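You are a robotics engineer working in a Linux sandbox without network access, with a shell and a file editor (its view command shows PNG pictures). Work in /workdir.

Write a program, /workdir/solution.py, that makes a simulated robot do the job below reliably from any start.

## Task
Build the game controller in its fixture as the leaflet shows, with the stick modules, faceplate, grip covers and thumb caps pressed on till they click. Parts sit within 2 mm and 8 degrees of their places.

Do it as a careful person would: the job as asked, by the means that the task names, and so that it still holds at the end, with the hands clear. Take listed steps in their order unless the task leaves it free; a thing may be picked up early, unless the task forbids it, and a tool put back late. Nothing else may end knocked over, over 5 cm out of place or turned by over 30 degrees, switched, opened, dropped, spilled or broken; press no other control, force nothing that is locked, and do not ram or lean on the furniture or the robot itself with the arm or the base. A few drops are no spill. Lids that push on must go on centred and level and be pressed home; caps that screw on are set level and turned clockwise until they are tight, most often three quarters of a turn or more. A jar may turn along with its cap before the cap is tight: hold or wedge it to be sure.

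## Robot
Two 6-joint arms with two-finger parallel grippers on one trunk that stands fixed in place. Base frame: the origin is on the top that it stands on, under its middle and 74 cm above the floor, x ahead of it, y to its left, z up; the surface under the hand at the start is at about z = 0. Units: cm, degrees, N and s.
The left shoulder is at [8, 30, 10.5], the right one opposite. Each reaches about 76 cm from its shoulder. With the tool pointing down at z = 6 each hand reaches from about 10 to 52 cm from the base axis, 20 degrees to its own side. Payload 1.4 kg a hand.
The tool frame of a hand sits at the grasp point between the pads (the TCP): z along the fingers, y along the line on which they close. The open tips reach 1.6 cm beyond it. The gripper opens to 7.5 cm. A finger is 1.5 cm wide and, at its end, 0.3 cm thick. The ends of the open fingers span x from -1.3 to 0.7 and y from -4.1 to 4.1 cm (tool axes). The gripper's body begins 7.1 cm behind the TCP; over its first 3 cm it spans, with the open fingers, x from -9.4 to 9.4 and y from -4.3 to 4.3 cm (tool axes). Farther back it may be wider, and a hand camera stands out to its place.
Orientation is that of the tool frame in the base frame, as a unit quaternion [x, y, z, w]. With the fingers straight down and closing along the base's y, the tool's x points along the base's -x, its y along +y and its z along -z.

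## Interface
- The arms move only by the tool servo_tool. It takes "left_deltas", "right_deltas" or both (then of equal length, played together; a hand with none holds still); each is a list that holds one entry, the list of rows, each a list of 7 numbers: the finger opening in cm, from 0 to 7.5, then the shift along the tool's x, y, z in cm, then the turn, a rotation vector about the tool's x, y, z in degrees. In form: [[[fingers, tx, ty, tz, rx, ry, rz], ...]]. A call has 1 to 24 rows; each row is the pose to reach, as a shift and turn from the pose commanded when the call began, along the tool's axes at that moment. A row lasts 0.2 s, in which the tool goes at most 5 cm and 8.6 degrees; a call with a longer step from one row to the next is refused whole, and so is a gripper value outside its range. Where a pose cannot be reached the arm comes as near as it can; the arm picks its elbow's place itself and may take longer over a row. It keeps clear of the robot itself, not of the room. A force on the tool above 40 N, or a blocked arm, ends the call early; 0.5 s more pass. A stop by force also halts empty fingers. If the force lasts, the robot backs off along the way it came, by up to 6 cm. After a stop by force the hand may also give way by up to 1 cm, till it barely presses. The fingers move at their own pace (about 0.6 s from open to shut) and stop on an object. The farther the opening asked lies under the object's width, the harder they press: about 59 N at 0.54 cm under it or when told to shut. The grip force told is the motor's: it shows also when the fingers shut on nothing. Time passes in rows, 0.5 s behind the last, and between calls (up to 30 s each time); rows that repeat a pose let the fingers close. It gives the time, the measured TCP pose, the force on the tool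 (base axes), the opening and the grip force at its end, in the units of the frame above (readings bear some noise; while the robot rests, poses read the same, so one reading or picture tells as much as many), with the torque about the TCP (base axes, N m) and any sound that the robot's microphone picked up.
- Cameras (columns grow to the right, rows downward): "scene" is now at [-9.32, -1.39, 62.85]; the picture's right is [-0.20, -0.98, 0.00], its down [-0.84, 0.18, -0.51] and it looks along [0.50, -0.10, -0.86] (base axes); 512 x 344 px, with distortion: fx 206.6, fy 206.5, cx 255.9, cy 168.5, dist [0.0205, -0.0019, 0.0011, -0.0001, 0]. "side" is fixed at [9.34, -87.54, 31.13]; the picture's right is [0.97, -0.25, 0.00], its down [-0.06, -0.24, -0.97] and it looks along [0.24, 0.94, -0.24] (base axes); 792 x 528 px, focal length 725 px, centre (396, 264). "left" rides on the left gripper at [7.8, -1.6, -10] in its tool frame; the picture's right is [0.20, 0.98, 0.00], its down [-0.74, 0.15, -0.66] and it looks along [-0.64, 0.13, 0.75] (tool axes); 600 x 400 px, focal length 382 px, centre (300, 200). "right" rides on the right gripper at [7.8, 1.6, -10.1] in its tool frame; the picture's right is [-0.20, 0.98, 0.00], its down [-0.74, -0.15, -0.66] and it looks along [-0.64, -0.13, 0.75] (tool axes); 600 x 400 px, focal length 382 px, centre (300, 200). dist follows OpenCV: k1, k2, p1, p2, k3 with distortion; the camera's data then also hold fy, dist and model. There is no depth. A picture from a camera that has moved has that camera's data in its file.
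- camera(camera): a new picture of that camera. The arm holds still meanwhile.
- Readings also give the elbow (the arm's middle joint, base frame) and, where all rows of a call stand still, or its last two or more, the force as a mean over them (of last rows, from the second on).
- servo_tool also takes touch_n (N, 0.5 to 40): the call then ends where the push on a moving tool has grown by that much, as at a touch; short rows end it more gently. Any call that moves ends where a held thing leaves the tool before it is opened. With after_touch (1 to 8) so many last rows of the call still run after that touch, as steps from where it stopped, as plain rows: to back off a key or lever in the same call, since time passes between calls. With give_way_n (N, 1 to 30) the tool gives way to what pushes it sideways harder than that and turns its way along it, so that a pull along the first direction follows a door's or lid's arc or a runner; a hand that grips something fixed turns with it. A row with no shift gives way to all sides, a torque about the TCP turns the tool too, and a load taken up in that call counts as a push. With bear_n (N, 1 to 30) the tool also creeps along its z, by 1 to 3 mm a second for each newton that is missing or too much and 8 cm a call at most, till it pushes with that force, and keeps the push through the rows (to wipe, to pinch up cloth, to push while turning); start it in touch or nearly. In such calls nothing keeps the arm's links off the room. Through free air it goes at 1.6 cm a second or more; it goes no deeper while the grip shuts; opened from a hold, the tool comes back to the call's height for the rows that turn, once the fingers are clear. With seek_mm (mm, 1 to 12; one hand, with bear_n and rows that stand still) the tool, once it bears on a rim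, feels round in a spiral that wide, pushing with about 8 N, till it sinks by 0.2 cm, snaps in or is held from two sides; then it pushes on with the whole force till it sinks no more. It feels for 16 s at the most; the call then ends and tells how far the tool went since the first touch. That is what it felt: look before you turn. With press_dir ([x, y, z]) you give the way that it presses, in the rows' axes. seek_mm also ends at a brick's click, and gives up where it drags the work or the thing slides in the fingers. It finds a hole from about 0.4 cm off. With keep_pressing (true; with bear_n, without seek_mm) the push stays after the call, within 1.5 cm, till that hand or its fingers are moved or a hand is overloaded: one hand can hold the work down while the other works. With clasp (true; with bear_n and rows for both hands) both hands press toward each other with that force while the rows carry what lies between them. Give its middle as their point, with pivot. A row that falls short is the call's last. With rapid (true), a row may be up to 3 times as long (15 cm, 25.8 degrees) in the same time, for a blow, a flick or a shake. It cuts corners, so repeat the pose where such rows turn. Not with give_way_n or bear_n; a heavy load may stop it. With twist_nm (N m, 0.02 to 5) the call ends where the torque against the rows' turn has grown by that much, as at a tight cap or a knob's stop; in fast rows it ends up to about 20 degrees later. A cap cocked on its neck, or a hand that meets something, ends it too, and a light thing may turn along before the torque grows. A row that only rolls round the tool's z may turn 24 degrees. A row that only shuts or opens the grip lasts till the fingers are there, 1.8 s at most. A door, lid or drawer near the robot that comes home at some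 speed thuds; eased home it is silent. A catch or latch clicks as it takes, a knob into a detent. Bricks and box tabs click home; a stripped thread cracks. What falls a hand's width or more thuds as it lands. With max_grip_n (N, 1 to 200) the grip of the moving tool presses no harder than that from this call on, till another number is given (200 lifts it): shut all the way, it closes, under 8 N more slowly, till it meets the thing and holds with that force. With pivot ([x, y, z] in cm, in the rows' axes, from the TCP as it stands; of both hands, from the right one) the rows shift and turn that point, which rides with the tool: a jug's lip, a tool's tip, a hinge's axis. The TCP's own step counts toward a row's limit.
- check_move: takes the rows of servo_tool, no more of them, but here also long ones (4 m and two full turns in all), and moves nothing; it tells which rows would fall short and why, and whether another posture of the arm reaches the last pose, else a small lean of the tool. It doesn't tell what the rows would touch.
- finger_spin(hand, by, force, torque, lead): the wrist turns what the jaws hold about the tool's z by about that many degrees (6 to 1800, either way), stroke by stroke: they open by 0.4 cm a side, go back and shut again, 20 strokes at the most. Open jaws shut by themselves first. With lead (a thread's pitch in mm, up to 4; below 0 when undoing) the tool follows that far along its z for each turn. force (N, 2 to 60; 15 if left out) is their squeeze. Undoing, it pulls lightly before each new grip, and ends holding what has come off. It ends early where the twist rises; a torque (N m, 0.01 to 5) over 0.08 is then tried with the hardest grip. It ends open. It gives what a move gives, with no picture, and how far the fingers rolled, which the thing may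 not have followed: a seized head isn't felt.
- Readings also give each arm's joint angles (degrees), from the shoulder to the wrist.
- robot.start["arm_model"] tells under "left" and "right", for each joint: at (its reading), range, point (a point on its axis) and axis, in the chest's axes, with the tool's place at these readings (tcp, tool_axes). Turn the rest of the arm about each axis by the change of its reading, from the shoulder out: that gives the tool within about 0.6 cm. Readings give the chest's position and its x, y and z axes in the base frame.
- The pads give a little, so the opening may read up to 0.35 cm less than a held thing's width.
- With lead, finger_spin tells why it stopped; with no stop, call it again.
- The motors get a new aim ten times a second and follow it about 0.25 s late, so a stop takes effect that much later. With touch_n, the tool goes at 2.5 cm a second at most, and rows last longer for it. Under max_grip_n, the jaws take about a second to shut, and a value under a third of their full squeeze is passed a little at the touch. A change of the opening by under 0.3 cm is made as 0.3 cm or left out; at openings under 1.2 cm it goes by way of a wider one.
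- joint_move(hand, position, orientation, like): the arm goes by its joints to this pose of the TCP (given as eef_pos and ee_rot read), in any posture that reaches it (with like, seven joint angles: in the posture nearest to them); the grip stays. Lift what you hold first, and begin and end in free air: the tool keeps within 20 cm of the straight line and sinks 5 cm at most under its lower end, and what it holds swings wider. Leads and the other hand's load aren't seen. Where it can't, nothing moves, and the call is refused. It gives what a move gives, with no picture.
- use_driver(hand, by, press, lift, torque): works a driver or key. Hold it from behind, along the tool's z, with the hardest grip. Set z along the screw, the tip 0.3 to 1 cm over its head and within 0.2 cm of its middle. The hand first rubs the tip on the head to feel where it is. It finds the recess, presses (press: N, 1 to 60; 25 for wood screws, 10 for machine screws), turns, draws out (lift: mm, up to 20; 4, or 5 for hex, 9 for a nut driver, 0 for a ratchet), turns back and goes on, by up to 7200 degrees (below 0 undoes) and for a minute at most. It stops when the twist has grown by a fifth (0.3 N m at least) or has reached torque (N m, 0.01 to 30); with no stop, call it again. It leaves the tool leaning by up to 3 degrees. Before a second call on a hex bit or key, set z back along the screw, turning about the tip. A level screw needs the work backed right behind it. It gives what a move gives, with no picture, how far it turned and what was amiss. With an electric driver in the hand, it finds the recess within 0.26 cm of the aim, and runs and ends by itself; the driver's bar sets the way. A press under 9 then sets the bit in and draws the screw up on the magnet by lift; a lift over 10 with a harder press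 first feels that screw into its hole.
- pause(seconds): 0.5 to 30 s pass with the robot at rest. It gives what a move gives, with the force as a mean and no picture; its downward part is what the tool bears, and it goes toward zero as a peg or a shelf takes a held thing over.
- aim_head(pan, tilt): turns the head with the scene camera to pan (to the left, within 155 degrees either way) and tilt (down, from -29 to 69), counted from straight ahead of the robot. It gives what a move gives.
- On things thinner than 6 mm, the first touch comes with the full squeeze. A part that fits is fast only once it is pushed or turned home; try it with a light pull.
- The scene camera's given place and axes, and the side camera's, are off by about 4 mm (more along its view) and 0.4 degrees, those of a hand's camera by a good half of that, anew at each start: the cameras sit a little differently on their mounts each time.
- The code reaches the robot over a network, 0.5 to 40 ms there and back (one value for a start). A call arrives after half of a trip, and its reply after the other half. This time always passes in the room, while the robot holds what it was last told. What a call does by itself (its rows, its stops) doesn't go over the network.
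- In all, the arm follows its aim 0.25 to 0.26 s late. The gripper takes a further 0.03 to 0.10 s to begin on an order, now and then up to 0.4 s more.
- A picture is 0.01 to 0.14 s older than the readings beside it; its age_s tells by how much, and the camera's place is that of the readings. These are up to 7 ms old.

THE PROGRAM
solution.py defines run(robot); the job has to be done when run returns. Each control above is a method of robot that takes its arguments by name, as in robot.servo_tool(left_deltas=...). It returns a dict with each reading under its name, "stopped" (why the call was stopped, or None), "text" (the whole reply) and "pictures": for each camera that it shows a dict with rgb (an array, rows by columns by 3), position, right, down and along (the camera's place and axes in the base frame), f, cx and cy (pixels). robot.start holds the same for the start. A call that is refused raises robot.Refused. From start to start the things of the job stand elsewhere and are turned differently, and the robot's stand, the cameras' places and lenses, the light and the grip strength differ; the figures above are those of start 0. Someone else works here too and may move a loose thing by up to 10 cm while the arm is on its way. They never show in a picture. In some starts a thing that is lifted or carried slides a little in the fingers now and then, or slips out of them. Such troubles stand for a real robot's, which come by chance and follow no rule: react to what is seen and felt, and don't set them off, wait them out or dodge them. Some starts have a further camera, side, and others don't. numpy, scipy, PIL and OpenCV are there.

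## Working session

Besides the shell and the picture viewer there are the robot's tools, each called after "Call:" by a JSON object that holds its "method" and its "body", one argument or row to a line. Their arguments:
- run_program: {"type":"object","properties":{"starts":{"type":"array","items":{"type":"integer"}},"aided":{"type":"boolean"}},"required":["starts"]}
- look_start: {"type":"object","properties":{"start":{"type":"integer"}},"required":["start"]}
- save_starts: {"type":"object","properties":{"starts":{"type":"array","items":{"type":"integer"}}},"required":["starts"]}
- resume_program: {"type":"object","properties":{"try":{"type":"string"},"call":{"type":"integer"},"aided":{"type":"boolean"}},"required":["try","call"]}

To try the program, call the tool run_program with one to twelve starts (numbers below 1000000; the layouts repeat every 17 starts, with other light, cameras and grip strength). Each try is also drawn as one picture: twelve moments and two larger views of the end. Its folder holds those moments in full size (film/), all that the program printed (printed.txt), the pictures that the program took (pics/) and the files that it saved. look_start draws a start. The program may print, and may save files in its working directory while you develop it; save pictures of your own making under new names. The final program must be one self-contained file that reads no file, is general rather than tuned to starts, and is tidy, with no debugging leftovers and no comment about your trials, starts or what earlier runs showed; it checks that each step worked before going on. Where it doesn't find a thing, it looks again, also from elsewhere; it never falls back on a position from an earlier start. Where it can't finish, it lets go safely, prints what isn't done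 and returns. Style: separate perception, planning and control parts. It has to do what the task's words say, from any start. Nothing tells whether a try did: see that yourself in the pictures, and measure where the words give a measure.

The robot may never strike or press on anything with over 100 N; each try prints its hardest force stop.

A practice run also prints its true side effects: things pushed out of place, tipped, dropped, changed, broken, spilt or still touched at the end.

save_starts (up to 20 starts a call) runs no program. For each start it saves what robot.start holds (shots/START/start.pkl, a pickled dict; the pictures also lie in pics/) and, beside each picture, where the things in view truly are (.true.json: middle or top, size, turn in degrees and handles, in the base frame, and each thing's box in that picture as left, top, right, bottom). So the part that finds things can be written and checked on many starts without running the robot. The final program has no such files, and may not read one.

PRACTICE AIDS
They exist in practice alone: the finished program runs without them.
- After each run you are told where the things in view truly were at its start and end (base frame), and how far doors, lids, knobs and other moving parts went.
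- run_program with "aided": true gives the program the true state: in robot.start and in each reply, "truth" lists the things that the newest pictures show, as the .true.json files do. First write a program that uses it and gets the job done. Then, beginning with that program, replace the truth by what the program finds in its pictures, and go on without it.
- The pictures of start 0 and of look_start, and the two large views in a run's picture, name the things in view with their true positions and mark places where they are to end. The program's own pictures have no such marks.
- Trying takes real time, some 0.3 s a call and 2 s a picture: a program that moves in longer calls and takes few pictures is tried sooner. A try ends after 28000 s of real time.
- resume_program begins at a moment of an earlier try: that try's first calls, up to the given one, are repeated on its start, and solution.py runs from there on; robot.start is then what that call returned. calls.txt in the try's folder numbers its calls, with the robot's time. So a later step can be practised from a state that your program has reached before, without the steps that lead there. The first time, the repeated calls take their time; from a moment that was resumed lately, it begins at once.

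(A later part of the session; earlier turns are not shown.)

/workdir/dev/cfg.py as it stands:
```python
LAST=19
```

```bash
cd /workdir; cat src/60_arm.py src/70_bench.py; cat dev/exp/x.py dev/exp/e13.py dev/core.py
```

```text
# =====================================================================================
# Control, part 1: moving one soft arm whose joints stick and slip
# =====================================================================================

OPEN = 7.5


class Trouble(Exception):
    """A step did not go as planned."""


class Arm:
    """Commands are made in joint space, where friction can be allowed for joint by joint."""

    DRAG = np.array([0.52, 1.17, 0.92, 0.67, 0.72, 0.66])
    BREAKAWAY = np.array([0.85, 1.85, 1.45, 0.9, 0.9, 0.8])
    YIELD = np.array([0.55, 0.7, 0.75, 0.52, 0.5, 0.5])
    SCATTER = 0.07
    STIFFNESS = np.array([1.4, 1.4, 1.4, 0.7, 0.2, 0.2])

    def __init__(self, robot, side):
        start = robot.start
        self.robot, self.side = robot, side
        self.chain = Chain(start["arm_model"][side], pose(start["chest position"], np.array(start["chest axes"]).T))
        self.calibration = Calibration(self.chain, inv(read_pose(start, side)) @ camera_pose(start["pictures"][side]))
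        self.bias = np.array([0.0, -0.1, -0.2, 0.1, 0.0, 0.0])
        self.breakaway = np.array([self.BREAKAWAY, self.BREAKAWAY])
        self.opening, self.lost = OPEN, False
        self.park = self.drawn_in(0)
        self.read(start)
        self.aim = self.q.copy()

    def drawn_in(self, outward):
        """Readings with the hand raised near the base, which is turned outward by an angle."""
        return np.array([outward * np.sign(self.chain.points[0, 1]) * self.chain.axes[0, 2], -5.0, 100.0, 80.0, 90.0, 0.0])

    def read(self, reply):
        self.reply = reply
        self.q = self.chain.joints_of(reply, self.side)
        self.width = reply[self.side + "_grip_width"]
        self.force = np.array(reply[self.side + "_contact_force"], float)

    def tool(self):
        return self.calibration.tool(self.q, self.strain())

    def strain(self):
        return self.aim - self.q - self.bias

    def rest(self):
        """Makes the robot's own aim the pose that it has, so that rows can be counted from there. Says if it did."""
        target = self.chain.forward(self.q)[0]
        self.aim = self.q.copy()
        try:
            self.read(self.robot.joint_move(hand=self.side, position=target[:3, 3].tolist(),
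                                            orientation=Rotation.from_matrix(target[:3, :3]).as_quat().tolist()))
        except self.robot.Refused:
            return False
        return True

    def rows(self, aims):
        steps = inv(self.chain.forward(self.aim)[0]) @ self.chain.forward(aims)[0]
        return np.c_[np.full(len(steps), self.opening), steps[:, :3, 3], rotvec(steps[:, :3, :3])].tolist()

    def send(self, aims, **options):
        """Plays joint aims, one a row, and returns the replies' text."""
        aims, text = np.array(aims), ""
        for first in range(0, len(aims), 24):
            part = aims[first:first + 24]
            try:
                self.read(self.robot.servo_tool(**{self.side + "_deltas": [self.rows(part)]}, rapid=True, **options))
            except self.robot.Refused as refusal:
                raise Trouble("a move of the %s arm was refused: %s" % (self.side, refusal))
            self.aim, text = part[-1], text + self.reply["text"]
            if self.reply["stopped"] or "out of reach" in self.reply["text"]:
                reason = self.reply["stopped"] or "out of reach"
                self.lost = "left the tool" in reason
                self.recover(not self.lost)
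                raise Trouble("the %s arm was stopped: %s" % (self.side, reason))
        return text

    def recover(self, blocked):
        """After a stop, when the robot's aim is no longer known: rises if need be, and takes a new aim."""
        if not blocked and self.rest():
            return
        for _ in range(3):
            up = read_pose(self.reply, self.side)[2, :3]
            rows = [[self.opening, *(up * height), 0.0, 0.0, 0.0] for height in (1.0, 2.0, 3.0, 3.0)]
            self.read(self.robot.servo_tool(**{self.side + "_deltas": [rows]}))
            if self.rest():
                break

    def look(self):
        picture = self.robot.camera(camera=self.side)["pictures"][self.side]
        return HandView(picture, self.calibration, self.q, self.strain(), self.width)

    def follow(self, waypoints, speed=4.0, smooth=False):
        """Goes through joint waypoints, leading each joint by its friction, and ends unstrained."""
        stops, aims, sense = np.vstack([self.q, waypoints]), [], np.zeros(6)
        for leg in [stops] if smooth else zip(stops, stops[1:]):
            def at(shares):
                return np.transpose([np.interp(shares, np.linspace(0, 1, len(leg)), joint) for joint in np.transpose(leg)])

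            tools = self.chain.forward(at(np.linspace(0, 1, 7)))[0]
            length, turning = np.linalg.norm(np.reshape([*map(offset_between, tools, tools[1:])], (-1, 2, 3)), axis=2).sum(0)
            share = np.linspace(0, 1, int(1.3 * max(length, turning / 3.2, np.abs(leg[-1] - leg[0]).max() / 2.5) / speed) + 3)
            path = at(share - 0.6 * np.sin(2 * np.pi * share) / (2 * np.pi))
            for before, after in zip(path, path[1:]):
                sense = np.clip(sense + (after - before) / 0.15, -1, 1)
                aims.append(after + self.bias + self.DRAG * sense)
        self.send(aims + aims[-1:] * 2 + [stops[-1] + self.bias])

    def nudge(self, change):
        """Small joint steps, made by a short pull beyond each joint's breakaway."""
        before, sense, moving = self.q, np.sign(change), change != 0
        way = (sense > 0).astype(int), np.arange(6)
        pull = sense * self.breakaway[way] + change / self.YIELD
        self.send([before + self.bias + pull, before + self.bias + change])
        missing = np.clip((change - (self.q - before)) * sense / self.YIELD, -0.3, 0.3)
        self.breakaway[way] += np.where(moving, 0.35 * missing, 0)
        self.breakaway = np.clip(self.breakaway, 0.4 * self.BREAKAWAY, 2.2 * self.BREAKAWAY)

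    def set_fingers(self, opening, **options):
        self.opening, self.lost = min(opening, OPEN), False
        self.send([self.aim], **options)

    def jacobian(self, point):
        """True shift of a point that rides with the tool, and turn, for a degree of each joint."""
        moved = self.calibration.tool(self.q + 0.1 * np.eye(6)) @ inv(self.calibration.tool(self.q))
        return np.vstack([(carried(moved, point[None])[:, 0] - point).T, rotvec(moved[:, :3, :3]).T]) / 0.1

    def shift_to(self, tool, speed=2.0):
        """Goes straight to a tool pose nearby, or as near as the joints allow."""
        start = self.calibration.tool(self.q)
        count = 1 + int(np.linalg.norm(tool[:3, 3] - start[:3, 3]) / 2)
        tools = np.array([start @ step_of(twist_of(inv(start) @ tool) * (k + 1) / count) for k in range(count)])
        self.follow(np.clip(self.calibration.joints(tools)[0], self.chain.low + 2, self.chain.high - 2), speed, smooth=True)

    def rise(self, height, speed=1.0):
        self.shift_to(flat(z=height) @ self.calibration.tool(self.q), speed)

    def trim(self, carried_pose, goal, tolerance, above=0.0, tries=4):
        """Nudges the fewest joints till a pose in the tool frame is at its goal, or a dip above it. Says if it was."""
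        for attempt in range(tries):
            at = self.tool() @ carried_pose
            jacobian = self.jacobian(at[:3, 3])
            along_dip = np.eye(6) - np.outer(jacobian[:, 1] / jacobian[2, 1] * (1, 1, 0, 1, 1, 1), np.eye(6)[2]) * (above > 0)
            error = (along_dip @ offset_between(at, goal) + (0, 0, above, 0, 0, 0)) / tolerance
            jacobian = along_dip @ jacobian / np.array(tolerance)[:, None]
            LOG('trim', np.round(error, 1))  #D
            if error @ error < 1.5:
                return attempt == 0
            options = []
            for chosen in list(product((0, 1), repeat=6))[1:]:
                part = jacobian * chosen
                change = np.linalg.solve(part.T @ part + 0.5 * np.eye(6), part.T @ error)
                options.append((np.sum((part @ change - error) ** 2) + np.sum((part * self.SCATTER) ** 2), change))
            change = min(options, key=lambda option: option[0])[1]
            self.nudge(change / max(1.0, np.abs(change).max() / 1.5))
        return False

    def dip(self, point, depth):
        """Lowers a point by the shoulder alone, while the other joints stick. Returns how far it sank."""
        before, rate = self.q[1], -self.jacobian(point)[2, 1]
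        aim = self.aim.copy()
        aim[1] = before + self.bias[1] + max(self.DRAG[1] + depth / rate, self.breakaway[1, 1] + 0.2)
        self.send([aim] * 2)
        aim[1] = self.q[1] + self.bias[1]
        self.send([aim])
        return (self.q[1] - before) * rate

    def press(self, point, forces=(12, 20, 26, 32)):
        """Pushes a point straight down, harder and harder till something clicks. Says if it did."""
        lead = -self.jacobian(point)[2] / DEG / 100 / self.STIFFNESS
        base, clicked, last = self.q + self.bias + (0, self.DRAG[1], 0, 0, 0, 0), False, 0
        for force in forces:
            clicked = "snap" in self.send([base + lead * newtons for newtons in (*np.linspace(last, force, 4)[1:], force)])
            J = self.chain.jacobian(self.q)  #D
            LOG('press', force, self.force, self.q - base, 'lead', self.aim - self.q, 'tau', J[:3].T / DEG / 100 @ self.force + J[3:].T @ np.array(self.reply[self.side + '_ft_torque']))  #D
            last = force
            if clicked:
                break
        self.send([self.aim + share * (self.q + self.bias - self.aim) for share in (0.4, 0.8, 1.0)])
        return clicked
# =====================================================================================
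# Control, part 2: getting about the table and looking at it
# =====================================================================================


class Bench:
    """The two arms and the world. One arm works at a time while the other is parked."""

    def __init__(self, robot):
        self.robot, self.chance = robot, np.random.default_rng(1)
        self.arms = [Arm(robot, side) for side in ("left", "right")]
        self.world, self.working, self.views = None, None, []

    def space(self, arm, without=None):
        return space_for(arm, next(other for other in self.arms if other is not arm), self.world.heights(without))

    def go(self, arm, q, points=None, without=None, speed=4.0):
        """Travels to these readings; the points are those of the fingers and of what they hold."""
        if self.working not in (None, arm):
            self.park()
        way = self.space(arm, without).route(arm, q, hand_points(OPEN)[::3] if points is None else points)
        if way is None:
            raise Trouble("the %s arm has no free way" % arm.side)
        self.working = arm
        arm.follow(way, speed)

    def park(self):
        arm, self.working = self.working, None
        arm.opening = OPEN
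        arm.follow(self.space(arm).route(arm, arm.park, hand_points(OPEN)[::3]) or [arm.park], 5.0)

    def get_bearings(self):
        """Finds the fixture and the large things with the head camera, looking past the arms, and parks these."""
        heads = [HeadView(self.robot.start["pictures"]["scene"])]
        for arm in self.arms:
            arm.rest()
        for outward, pans in ((-25, (35, -35)), (0, (-35, 35, 0))):
            for arm in self.arms:
                arm.follow([arm.drawn_in(outward)])
            for pan in pans:
                self.robot.aim_head(pan=pan, tilt=52)
                heads.append(HeadView(self.robot.camera(camera="scene")["pictures"]["scene"]))
        score, fixture = max((spot_fixture(head) for head in (heads[0], *heads[-3:])), key=lambda found: found[0])
        if score < 0.4:
            raise Trouble("the fixture was not found")
        tone = measure_table_tone(heads, fixture)
        for head in heads:
            head.table_tone = tone
        self.heads = heads
        bases = [arm.chain.points[0] for arm in self.arms]
        self.world = World(fixture, backdrop_heights(heads, fixture, bases), bases)
        for arm in self.arms:
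            space = self.space(arm)
            for outward in range(5, 45, 5):
                if not space.is_free(arm, arm.drawn_in(outward + 5), hand_points(OPEN)):
                    break
                arm.park = arm.drawn_in(outward)
            arm.follow([arm.park])

    def calibrate(self, arm, count=10):
        """Learns an arm's errors from views of the bare fixture in postures that differ widely."""
        calibration, fixture, views = arm.calibration, self.world.fixture, []
        space, turns = self.space(arm), attitudes(range(0, 360, 15), range(-30, 46, 15), (-20, 0, 20))
        tried = []
        while len(views) < count and len(tried) < 3 * count:
            rough = len(views) < 2
            q, tools = viewpoints(arm, space, apply(fixture, (0.5, 0, 2)), (26, 32) if rough else (17, 21, 26), turns)
            steepness = -(tools @ calibration.camera())[:, 2, 2]
            if views:
                merit = 30 * steepness + np.min([np.linalg.norm((q - old) * (1, 1, 1, 1, 1, 0.35), axis=1) for old in tried], 0)
            else:
                merit = 100 * steepness - 0.3 * np.abs(q[:, 4:] - (90, 0)).sum(1) + self.chance.normal(0, 5 * len(tried), len(q))
            merit -= 1000 * np.maximum(0.45 - steepness, 0) + 1000 * (tools[:, 2, 3] < (9 if rough else 5))
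            if not len(q):
                break
            tried.append(q[merit.argmax()])
            arm.opening = (OPEN, 4.5, 1.5)[len(views) % 3]
            try:
                self.go(arm, tried[-1])
            except Trouble:
                continue
            view = arm.look()
            fit = search_fixture(view, fixture)
            if fit.support > 0.45:
                views.append(view)
                calibration.learn(view.q, view.strain, fixture @ inv(fit.at), carried_doubt(fit.at, fit.covariance))
                calibration.solve()
        if len(views) < 3:
            raise Trouble("the %s hand's camera did not find the fixture" % arm.side)
        calibration.mount = measure_mount(views)
        calibration.solve()
        for view in views:
            view.place()
        calibration.table_tone = measure_table_tone(views, fixture)
        self.views += views

    def look_over(self, points, limit):
        """Takes pictures that together show these points of the table."""
        plan = plan_survey({arm: self.space(arm) for arm in self.arms}, self.views[0], points, limit, self.chance)
        views = []
        while plan:
            arm, q = plan.pop(np.argmin([np.abs(q - arm.q).max() + 1000 * (arm is not self.working) for arm, q in plan]))
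            arm.opening = OPEN
            try:
                self.go(arm, q)
            except Trouble:
                continue
            views.append(arm.look())
        return views
T00=time.time()
np.set_printoptions(precision=2,suppress=True,linewidth=250,legacy='1.25')
_log=open('log.txt','w');NCALL=[0];SHOTS=[]
def LOG(*a): print(NCALL[0],*a,file=_log,flush=True)
def packed(v): return dict(pic=dict(rgb=v.rgb,f=v.f,cx=v.centre[0]+.5,cy=v.centre[1]+.5),q=v.q,strain=v.strain,width=v.opening,side=v.side,call=v.call)
def SHOW(view,fit):
    im=view.rgb[...,::-1].copy();im=(255*np.clip(im/220,0,1)**.75).astype(np.uint8);im=cv2.resize(im,None,fx=2,fy=2,interpolation=cv2.INTER_CUBIC);e=fit.edges
    if len(e.edge)>=8:
        for q,w in zip(view.project(apply(fit.at,e.points))*2+.5,e.residuals(fit.at,1.5)[1]/np.maximum(e.weight,1e-6)): cv2.circle(im,tuple(int(v) for v in q*8),8,(0,255,0) if w>.35 else (0,0,255),-1,cv2.LINE_AA,3)
    cv2.imwrite(f'fit_{NCALL[0]:04d}.jpg',im[::-1,::-1])
_look=Arm.look
def _l(arm):
    v=_look(arm);v.opening=arm.width;v.side=arm.side;v.call=NCALL[0];SHOTS.append(packed(v));return v
Arm.look=_l
SENDS=[];_send=Arm.send
def _s(arm,aims,**k):
    q0,a0=arm.q.copy(),arm.aim.copy();r=_send(arm,aims,**k);J=arm.chain.jacobian(arm.q)
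    SENDS.append(dict(call=NCALL[0],side=arm.side,kind=sys._getframe(1).f_code.co_name,q0=q0,a0=a0,aims=np.array(aims)[-4:],n=len(aims),q1=arm.q.copy(),brk=arm.breakaway.copy(),wt=arm.calibration.weight_torques(arm.q),
        tau=J[:3].T/DEG/100@arm.force+J[3:].T@np.array(arm.reply[arm.side+'_ft_torque'])));return r
Arm.send=_s
HOLDS=[];_hi,_ht=Hold.__init__,Hold.track
def _rec(h,view,world,kind,**k): HOLDS.append(dict(kind=kind,call=view.call,shape=h.shape.name,usual=h.pose.copy(),width=h.width,camera=view.camera,mount=view.mount,loose=[(t.shape.name,t.at) for t in world.loose if t is not h.thing],seated=[(t.shape.name,t.at) for t in world.seated],**k))
WORLD=[None]
def _i(h,arm,thing,grasp,view,world): WORLD[0]=world;at=thing.at.copy();_hi(h,arm,thing,grasp,view,world);_rec(h,view,world,'grip',at=at,tools=grasp.tools)
def _k(h,view,world,*a): _rec(h,view,WORLD[0],'track',fixture=world[0][1] if world else None);return _ht(h,view,world,*a)
Hold.__init__,Hold.track=_i,_k
_ti=Trouble.__init__
def _t(s,m): LOG('TROUBLE',m);_ti(s,m)
Trouble.__init__=_t
def cals(b): return {a.side:(a.calibration.values,a.calibration.mount,a.calibration.sightings,a.calibration.table_tone) for a in b.arms}
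class Counted:
    def __init__(s,r): s.r=r;s.start=r.start;s.Refused=r.Refused
    def __getattr__(s,n):
        f=getattr(s.r,n)
        def g(**k):
            o=f(**k);NCALL[0]+=1
            for l in o['text'].split('\n'):
                if n!='camera' and l and not l.startswith(('left_','right_','chest','head pan','time_s')) and 'joints allow' not in l: LOG('  >>',l[:250])
            return o
        return g
def state(b):
    w=b.world;th=lambda L:[(t.shape.name,t.at,t.doubt) for t in L]
    return dict(call=NCALL[0],cal=cals(b),arms=[{k:v for k,v in a.__dict__.items() if k not in('robot','chain','calibration','reply')} for a in b.arms],working=b.working and b.working.side,fixture=w.fixture,backdrop=w.backdrop,trays=w.trays,loose=th(w.loose),seated=th(w.seated),C=[packed(b.views[0])],start={k:v for k,v in b.robot.start.items()})
def restore(robot,D,cls=None):
    class R: start=D['start']
    b=(cls or Assembler)(R);sh={s.shape.name:s.shape for s in STEPS};b.robot=robot;robot.start=D['start']
    for a,d in zip(b.arms,D['arms']):
        a.__dict__.update(d);a.robot=robot;c=a.calibration;c.values,c.mount,c.sightings,c.table_tone=D['cal'][a.side]
        if a.side==D['working']: b.working=a
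    w=b.world=World(D['fixture'],D['backdrop'],[a.chain.points[0] for a in b.arms]);w.trays=D['trays']
    w.loose,w.seated=([Thing(sh[n],at,d) for n,at,d in D[k]] for k in('loose','seated'))
    s=D['C'][0];v=HandView(s['pic'],next(a for a in b.arms if a.side==s['side']).calibration,s['q'],s['strain'],s['width']);v.opening=s['width'];v.side=s['side'];v.call=0;b.views=[v];NCALL[0]=D['call']
    return b
def save(b):
    if b.world: pickle.dump(dict(state(b),S=[packed(v) for v in getattr(b,'survey',[])],C=[packed(v) for v in b.views],shots=SHOTS,sends=SENDS,holds=HOLDS),open('D.pkl','wb'))
def run(robot):
    robot=Counted(robot);cfg={};exec(open('/workdir/dev/cfg.py').read(),cfg);k0=0
    if cfg.get('RESUME'):
        r,k0=cfg['RESUME'];b=restore(robot,pickle.load(open(f'/workdir/runs/{r}/state{k0}.pkl','rb')),Job)
    else: b=Job(robot)
    try:
        if not cfg.get('RESUME'): b.prepare()
        for k,st in list(enumerate(STEPS))[k0:cfg.get('LAST',19)]:
            pickle.dump(state(b),open(f'state{k}.pkl','wb'));LOG('=====',k,st.shape.name)
            try: b.do(st)
            except Trouble as t: print(k,t)
        pickle.dump(state(b),open(f'state{k+1}.pkl','wb'))
        b.park()
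    finally:
        save(b);print(round(time.time()-T00))
import glob,pickle,sys,os,time,json
for _f in sorted(glob.glob('/workdir/src/*.py')):
    exec(compile(open(_f).read(),_f,'exec'))
np.set_printoptions(precision=3,suppress=True,linewidth=200,legacy="1.25")
LOG=SHOW=lambda *a:None
from mont import mont
def camT(p): return pose(p['position'],Rotation.from_matrix(np.array([p['right'],p['down'],p['along']]).T).as_matrix())
def meas(r,h): return pose(r[h+'_eef_pos'],Rotation.from_quat(r[h+'_ee_rot']).as_matrix())
def overlay(view,E,at,zoom=2,box=None,gain=200,gamma=.7,size=None):
    if box is None: box=(0,0,view.width,view.height)
    x0,y0,x1,y1=box
    if size: zoom=size/max(x1-x0,y1-y0)
    M=np.array([[zoom,0,-(x0-.5)*zoom-.5],[0,zoom,-(y0-.5)*zoom-.5]])
    im=cv2.warpAffine(view.rgb[...,::-1].copy(),M,(int((x1-x0)*zoom),int((y1-y0)*zoom)),flags=cv2.INTER_CUBIC)
    im=(255*np.clip(im/gain,0,1)**gamma).astype(np.uint8)
    for e,a in zip(E,at):
        if not len(e.edge): continue
        p=view.project(apply(a,e.points))@M[:,:2].T+M[:,2]
        w=e.residuals(a,1.5)[1]/np.maximum(e.weight,1e-6) if hasattr(e,'found') else np.ones(len(p))
        for q,ww in zip(p,w): cv2.circle(im,tuple(int(v) for v in q*8),8,(0,255,0) if ww>.35 else (0,0,255),-1,cv2.LINE_AA,3)
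    return im[::-1,::-1].copy()
def loadrun(r):
    D=pickle.load(open(f'/workdir/runs/{r}/D2.pkl','rb'))
    class R: start=D['start']
    D['arms']={h:Arm(R,h) for h in('left','right')}
    for h,a in D['arms'].items(): a.calibration.values,a.calibration.mount,a.calibration.sightings=D['cal'][h]
    return D
def hv(D,s):
    return HandView(s['pic'],D['arms'][s['side']].calibration,s['q'],s['strain'],s['width'])

def load(r):
    D=pickle.load(open(f'/workdir/runs/{r}/D.pkl','rb'))
    class R: start=D['start']
    b=Bench(R);D['arms']={a.side:a for a in b.arms}
    for h,a in D['arms'].items(): c=a.calibration;c.values,c.mount,c.sightings,c.table_tone=D['cal'][h]
    b.world=World(D['fixture'],D['backdrop'],[a.chain.points[0] for a in b.arms]);b.D=D
    b.V=[hv(D,s) for s in D['S']];b.views=[hv(D,s) for s in D['C']]
    return b
def mosaic(V,cell=.2,z=.4,box=(0,70,-75,75)):
    x,y=np.mgrid[box[0]:box[1]:cell,box[2]:box[3]:cell];P=np.dstack([x,y,0*x+z]);o=np.zeros(x.shape+(3,),np.uint8);best=np.zeros(x.shape)
    for v in V:
        c,ok=v.sample(v.rgb,P);d=v.camera[:3,3]-P;q=ok*d[...,2]/(d**2).sum(-1);k=q>best;o[k]=c[k][:,::-1];best[k]=q[k]
    return o
def crops(V,things,n=3,size=150):
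    o=[]
    for th in things:
        for v in best_views(V,apply(th.at,th.shape.hull),n):
            seen=inv(v.camera)@th.at;f=Fit(v,th.shape.mesh,seen,carried_doubt(inv(seen),CAMERA_DOUBT));c=v.project(apply(seen,th.shape.middle));r=.9*th.shape.size*v.f/seen[2,3]+6
            o.append(overlay(v,[f.edges],[f.at],box=(c[0]-r,c[1]-r,c[0]+r,c[1]+r),size=size))
    return o
```

```bash
cd /workdir; cat src/40_chain.py src/50_space.py
```

```text
# =====================================================================================
# Perception, part 2: the arm's kinematics, and how the true arm differs from its readings
# =====================================================================================

JOINTS = [0, 1, 3, 4, 5, 6]


def turns(axis, angles):
    """Rotation matrices about one axis."""
    cross, angles = skew(axis), np.asarray(angles)[..., None, None] * DEG
    return np.eye(3) + np.sin(angles) * cross + (1 - np.cos(angles)) * (cross @ cross)


def bearing(vectors):
    """Angle of vectors in the arm's plane, from straight up toward straight ahead."""
    return np.arctan2(vectors[..., 0], vectors[..., 2]) / DEG


class Chain:
    """A turning base, three pitch joints, a wrist and a roll. Works on stacks of poses."""

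    def __init__(self, model, chest):
        self.low, self.high = np.array(model["range"], float)[JOINTS].T
        self.zero = np.array(model["at"], float)[JOINTS]
        self.points = apply(chest, np.array(model["point"], float)[JOINTS])
        self.axes = unit(np.array(model["axis"], float)[JOINTS]) @ chest[:3, :3].T
        self.tool = chest @ pose(model["tcp"], Rotation.from_matrix(np.array(model["tool_axes"]).T).as_matrix())
        square = self.zero * (0, 1, 1, 1, 0, 0) + (0, 0, 0, 0, 90, 0)
        self.tool, self.points, self.axes = self.forward(square)
        self.zero = square
        self.wrist = self.points[5] + self.axes[5] * (self.axes[5] @ (self.points[4] - self.points[5]))

    def forward(self, q):
        """The tool's pose, and a point and the direction of each joint's axis."""
        change = np.asarray(q, float) - self.zero
        stack = change.shape[:-1]
        turn, shift = np.broadcast_to(np.eye(3), stack + (3, 3)), np.zeros(stack + (3,))
        points, axes = np.zeros(stack + (6, 3)), np.zeros(stack + (6, 3))
        for k in range(6):
            points[..., k, :], axes[..., k, :] = turn @ self.points[k] + shift, turn @ self.axes[k]
            turn = turn @ turns(self.axes[k], change[..., k])
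            shift = points[..., k, :] - turn @ self.points[k]
        tool = np.zeros(stack + (4, 4))
        tool[..., :3, :3], tool[..., :3, 3], tool[..., 3, 3] = turn @ self.tool[:3, :3], turn @ self.tool[:3, 3] + shift, 1
        return tool, points, axes

    def jacobian(self, q, point=None):
        """Shift of a point that rides with the tool, and turn, for a degree of each joint."""
        tool, points, axes = self.forward(q)
        point = tool[:3, 3] if point is None else point
        return np.vstack([np.cross(axes, point - points).T * DEG, axes.T])

    def inverse(self, tools, margin=3.0):
        """Joint angles with the elbow up, and whether they reach the poses within their ranges."""
        motion = tools @ inv(self.tool)
        wrist = motion[..., :3, :3] @ self.wrist + motion[..., :3, 3] - self.points[0]
        base = np.arctan2(wrist[..., 1], wrist[..., 0]) / DEG * self.axes[0, 2]
        back = turns(self.axes[0], -base)
        wrist, turn = (back @ wrist[..., None])[..., 0] + self.points[0], back @ motion[..., :3, :3]
        pointing = turn @ self.axes[5]
        swing = np.arcsin(np.clip(pointing[..., 1] * np.cross(self.axes[4], self.axes[5])[1], -1, 1)) / DEG
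        pitch = wrap(bearing(pointing) - bearing(self.axes[5]))
        rest = turns(self.axes[4], -swing) @ turns(self.axes[1], -pitch) @ turn @ self.axes[4]
        roll = np.arctan2(rest @ np.cross(self.axes[5], self.axes[4]), rest @ self.axes[4]) / DEG
        reach = wrist - turns(self.axes[1], pitch) @ (self.wrist - self.points[3]) - self.points[1]
        upper, lower = self.points[2] - self.points[1], self.points[3] - self.points[2]
        a, b, c = np.hypot(*upper[::2]), np.hypot(*lower[::2]), np.hypot(reach[..., 0], reach[..., 2])
        cosine = (c ** 2 - a ** 2 - b ** 2) / (2 * a * b)
        bend = np.arccos(np.clip(cosine, -1, 1))
        shoulder = bearing(reach) - np.arctan2(b * np.sin(bend), a + b * np.cos(bend)) / DEG - bearing(upper)
        elbow = bend / DEG - wrap(bearing(lower) - bearing(upper))
        q = self.zero + np.stack([base, shoulder, elbow, pitch - shoulder - elbow, swing, roll], -1)
        return q, (cosine < 0.94) & ((q > self.low + margin) & (q < self.high - margin)).all(-1)

    def joints_of(self, reply, side):
        """Joint angles that agree with both the rounded joint readings and the finer pose readings."""
        q = np.array(reply[side + "_joint angles"], float)[JOINTS]
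        jacobian, weight = self.jacobian(q), np.repeat([0.012, 0.06], 3) ** -2.0
        error = offset_between(self.forward(q)[0], read_pose(reply, side))
        return q + np.linalg.solve((jacobian.T * weight) @ jacobian + np.eye(6) / 0.03 ** 2, (jacobian.T * weight) @ error)


def read_pose(reply, side):
    return pose(reply[side + "_eef_pos"], Rotation.from_quat(reply[side + "_ee_rot"]).as_matrix())


def camera_pose(picture):
    axes = np.array([picture["right"], picture["down"], picture["along"]], float).T
    return pose(picture["position"], Rotation.from_matrix(axes).as_matrix())


def offset_between(start, end):
    """Shift and turn, in the outer axes, from one pose to another."""
    return np.r_[end[:3, 3] - start[:3, 3], rotvec(end[:3, :3] @ start[:3, :3].T)]


class Calibration:
    """Turns joint readings into the true poses of tool and camera, learnt from sightings."""

    BACKLASH = np.array([0.18, 0.06, 0.04, 0.06, 0.10, 0.09])
    BACKLASH_WIDTH = np.array([0.2, 0.6, 0.5, 0.4, 0.4, 0.4])
    BASE, ZEROS, SAG, MOUNT = slice(0, 6), slice(6, 12), slice(12, 18), slice(18, 24)
    USUAL = np.r_[np.zeros(12), 0, 0.05, 0, 0.6, 0.9, 0, np.zeros(6)]
    SPREAD = np.r_[2, 2, 0.6, 1, 1.5, 1, np.full(6, 2.0), 0, 0.03, 0.08, 0.25, 0.15, 0, 0.04, 0.04, 0.04, 0.2, 0.2, 0.2]
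    NOISE = np.array([0.04, 0.04, 0.03, 0.11, 0.11, 0.11])

    def __init__(self, chain, mount):
        self.chain, self.mount = chain, mount
        self.values = self.USUAL.copy()
        self.sightings, self.touches, self.table_tone = [], [], None

    def weight_torques(self, q):
        tool, points, axes = self.chain.forward(q)
        middles = (points[..., 1:4, :] + points[..., 2:5, :]) / 2
        hand = tool[..., :3, :3] @ (-4.5, 0, -10) + tool[..., :3, 3]
        torques = np.zeros(np.shape(q))
        for carriers, newtons, centre in ((2, 12, middles[..., 0, :]), (3, 10, middles[..., 1, :]),
                                          (4, 4.5, middles[..., 2, :]), (6, 9, hand)):
            lever = (centre[..., None, :] - points) / 100
            torque = newtons * (lever[..., 0] * axes[..., 1] - lever[..., 1] * axes[..., 0])
            torques[..., :carriers] += torque[..., :carriers]
        return torques

    def base(self, values):
        foot = pose(self.chain.points[0])
        return foot @ step_of(values[self.BASE]) @ inv(foot)

    def tool(self, q, strain=0.0, values=None):
        """True tool pose at these readings; strain is by how much the aim lies beyond them."""
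        values = self.values if values is None else values
        slack = self.BACKLASH * np.tanh(strain / self.BACKLASH_WIDTH)
        true = q + values[self.ZEROS] + values[self.SAG] * self.weight_torques(q) - slack
        return self.base(values) @ self.chain.forward(true)[0]

    def camera(self, values=None):
        """The camera's pose in the tool frame."""
        return self.mount @ step_of((self.values if values is None else values)[self.MOUNT])

    def joints(self, tools, margin=4.0):
        """Readings at which the tool truly has these poses, and whether they can be reached."""
        true, reached = self.chain.inverse(inv(self.base(self.values)) @ tools, -10)
        q = true - self.values[self.ZEROS] - self.values[self.SAG] * self.weight_torques(true)
        return q, reached & ((q > self.chain.low + margin) & (q < self.chain.high - margin)).all(-1)

    def learn(self, q, strain, camera, covariance):
        """Notes a true camera pose, with its covariance in the camera's own axes."""
        whitening = np.linalg.cholesky(np.linalg.inv(covariance + spread(*self.NOISE))).T
        self.sightings = self.sightings[:30] + self.sightings[30:][-40:] + [(q, strain, inv(camera), whitening)]

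    def feel(self, q, strain, height):
        """Notes that the shut fingertips touched a surface of this height."""
        self.touches.append((q, strain, height))

    def solve(self):
        q, strain, seen, whitening = (np.array(column) for column in zip(*self.sightings))
        touch_q, touch_strain, heights = (np.array(column) for column in zip(*self.touches)) if self.touches else [None] * 3
        free = self.SPREAD > 0

        def values_of(x):
            values = self.USUAL.copy()
            values[free] += x * self.SPREAD[free]
            return values

        def residuals(x):
            values = values_of(x)
            error = seen @ self.tool(q, strain, values) @ self.camera(values)
            error = np.c_[error[:, :3, 3], rotvec(error[:, :3, :3])]
            gaps = lowest(self.tool(touch_q, touch_strain, values), FINGERTIPS) - heights if self.touches else []
            return np.r_[(whitening @ error[..., None]).ravel(), np.divide(gaps, 0.05), x]

        start = (self.values - self.USUAL)[free] / self.SPREAD[free]
        result = least_squares(residuals, start, loss="soft_l1", f_scale=2.0, max_nfev=12)
        self.values = values_of(result.x)
        return np.abs(result.fun[:6 * len(q)]).reshape(-1, 6).max(1)
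# =====================================================================================
# Planning, part 1: the room that the arms have
# =====================================================================================

DOWN = np.diag([-1.0, 1.0, -1.0])
PART_HEIGHT = 2.0


def finger_points():
    points = []
    for z in (TIP, 1.2, 0.8, 0.3, -0.3, -1.2, -2.2, -3.3, -5.2, -7.6):
        back, front, inner, outer = (np.interp(z, FINGER_SECTIONS[:, 0], column) for column in FINGER_SECTIONS.T[1:])
        count = 2 + int((front - back) / (0.35 if z > -1 else 1.2))
        points += [(x, y, z) for x in np.linspace(back, front, count) for y in (inner, outer)]
    return np.array(points)


FINGER_POINTS = finger_points()
BODY_POINTS = np.array([(x, y, z) for z in (-7.1, -10.0, -13.0) for x in np.linspace(-9.4, 9.4, 7) for y in (-4.3, 0, 4.3)])


def hand_points(opening):
    one = FINGER_POINTS + (0, opening / 2, 0)
    return np.vstack([one, one * (1, -1, 1)])


def keeps_off_itself(arm, joints, tools):
    """Whether camera, wrist and fingers keep their distances from the arm's base and upper arm."""
    points = carried(tools, np.array([arm.calibration.mount[:3, 3], (-4.5, 0, -9), (-4.5, 0, -16),
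                                      (0, 2, 0), (0, -2, 0), (-8, 3, -7), (-8, -3, -7)]))
    clear = True
    for a, b, least in ((joints[..., :1, :] * (1, 1, 0), joints[..., :1, :] + (0, 0, 4), (10, 9, 9, 9, 9, 9, 9)),
                        (joints[..., 1:2, :], joints[..., 2:3, :], (7.6, 13.5, 13.5, 8, 8, 8, 8))):
        share = np.clip(((points - a) * (b - a)).sum(-1) / ((b - a) ** 2).sum(-1), 0, 1)
        clear = clear & (np.linalg.norm(points - a - share[..., None] * (b - a), axis=-1) > least).all(-1)
    return clear


class Space:
    """A height map of the table, grown by the margins for fingers, hand and links."""

    def __init__(self, heights):
        coarse = heights.reshape(CELLS[0] // 5, 5, CELLS[1] // 5, 5).max((1, 3))
        self.close = cv2.dilate(heights, disc(2)), CELL
        self.near = cv2.dilate(coarse, disc(2)), 5 * CELL
        self.far = cv2.dilate(coarse, disc(9)), 5 * CELL

    @staticmethod
    def over(layer, points):
        """How far the lowest of each set of points is above a layer."""
        heights, size = layer
        return (points[..., 2] - heights[cells_of(points, size)]).min(-1)

    def bulk_is_clear(self, arm, q, tools):
        """Whether the hand's body and the links keep off the things and the arm's own base."""
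        joints = arm.chain.forward(q)[1]
        links = np.concatenate([joints[..., 2:, :], (joints[..., 1:3, :] + joints[..., 2:4, :]) / 2], -2)
        return ((self.over(self.near, carried(tools, BODY_POINTS)) > 1.0) & (self.over(self.far, links) > 5.0)
                & keeps_off_itself(arm, joints, tools))

    def is_free(self, arm, q, points, margin=1.2):
        """Whether the arm, with these points in its hand, has room to travel at these readings."""
        tools = arm.calibration.tool(q)
        points = carried(tools, points)
        return self.bulk_is_clear(arm, q, tools) & (np.minimum(self.over(self.near, points), points[..., 2].min(-1) - PART_HEIGHT) > margin)

    def route(self, arm, goal, points):
        """Joint waypoints to a goal through free air, or None."""
        def raised(q, height):
            lifted, reached = arm.calibration.joints(flat(z=height) @ arm.calibration.tool(q))
            return [lifted] if reached else []

        def drawn_in(q):
            return [np.r_[q[0], arm.park[1:5], q[5]]]

        def ways():
            yield []
            for height in (2, 4, 8):
                yield from (raised(arm.q, height) + raised(goal, height), raised(arm.q, height), raised(goal, height))
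            for out, back in product(([], raised(arm.q, 3)), ([], raised(goal, 3))):
                for between in (drawn_in(arm.q), drawn_in(goal), drawn_in(arm.q) + drawn_in(goal)):
                    yield out + between + back
            chance = np.random.default_rng(0)
            for k in range(400):
                near = [q + chance.uniform(0, 0.8) * (drawn_in(q)[0] - q) + chance.normal(0, 10, 6) for q in (arm.q, goal)]
                yield raised(arm.q, 2)[:k % 2] + list(np.clip(near, arm.chain.low + 5, arm.chain.high - 5)) + raised(goal, 2)[:k // 2 % 2]

        for way in ways():
            stops = np.array([arm.q, *way, goal])
            path = np.vstack([np.linspace(a, b, 2 + int(np.abs(b - a).max() / 1.5)) for a, b in zip(stops, stops[1:])])
            places = arm.calibration.tool(path)[:, :3, 3]
            from_ends = np.minimum(*(np.linalg.norm(places - places[k], axis=1) for k in (0, -1)))
            free = self.is_free(arm, path, points, np.minimum(from_ends / 3, 1.5))
            leaving = np.logical_and.accumulate(~free & (places[:, 2] - places[0, 2] >= 0.7 * from_ends))
            if (free | leaving | (from_ends < 1.0)).all():
                return list(stops[1:])
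        return None


def space_for(arm, other, heights):
    """The room of one arm between the things and the other arm, parked."""
    heights = heights.copy()
    tool, joints, _ = other.chain.forward(other.park)
    for radius, place in ((9.0, joints[0]), (13.0, tool[:3, 3])):
        raise_to(heights, post(radius, 0, TALL, STEEL), flat(*place[:2]))
    return Space(heights)


def attitudes(yaws, pitches, rolls=(0,)):
    """Tool orientations: turned from pointing down, and leaning away from the camera by the pitch."""
    return np.array([rot((0, 0, yaw)) @ rot((0, -pitch, 0)) @ rot((roll, 0, 0)) @ DOWN
                     for yaw in yaws for pitch in pitches for roll in rolls])


def viewpoints(arm, space, point, distances, turns, row=0.18):
    """Readings and tool poses at which the hand's camera has a point in front of the fingers."""
    sight = apply(arm.calibration.camera(), np.outer(distances, unit(np.array([0.0, -row, 1.0]))))
    tools = np.tile(np.eye(4), (len(turns), len(sight), 1, 1))
    tools[..., :3, :3] = turns[:, None]
    tools[..., :3, 3] = point - sight @ np.swapaxes(turns, 1, 2)
    q, reached = arm.calibration.joints(tools.reshape(-1, 4, 4))
    q, tools = q[reached], tools.reshape(-1, 4, 4)[reached]
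    free = space.is_free(arm, q, hand_points(7.5)[::3])
    return q[free], tools[free]


def shown_well(view, cameras, points):
    """How well, from 0 to 1, cameras like this view's show points on the table."""
    offsets = points - cameras[:, None, :3, 3]
    local = offsets @ cameras[:, :3, :3]
    x, y = np.moveaxis(np.clip(view.project(local), 0, (view.width - 1, view.height - 1)).astype(int), -1, 0)
    masked = grown(view.hidden | np.pad(np.zeros((view.height - 2, view.width - 2), bool), 1, constant_values=True), 12)
    return ~masked[y, x] * looks_from(-offsets)


def plan_survey(spaces, view, points, limit, chance):
    """Arms and readings for views that together show these points, each from two sides."""
    turns = attitudes(range(0, 360, 30), (-50, -35, -20, -5, 10), (-25, 0, 25))
    options, quality = [], []
    for (arm, space), point in product(spaces.items(), chance.permutation(points)[:70]):
        q, tools = viewpoints(arm, space, point, (22, 28, 34), turns[chance.random(len(turns)) < 0.4], row=0.3)
        cameras = tools @ arm.calibration.camera()
        chosen = chance.permutation(np.flatnonzero((cameras[:, 2, 2] < -0.5) & (tools[:, 2, 3] > 6)))[:10]
        options += [(arm, each) for each in q[chosen]]
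        quality.append(shown_well(view, cameras[chosen], points))
    quality, need, plan = np.concatenate(quality), np.full(len(points), 2.0), []
    while options and len(plan) < limit:
        gains = (need ** 2 - np.maximum(need - quality, 0) ** 2).sum(1)
        best = gains.argmax()
        if gains[best] < 0.025 * len(points):
            break
        plan.append(options[best])
        need, quality[best] = np.maximum(need - quality[best], 0), 0
    return plan
```

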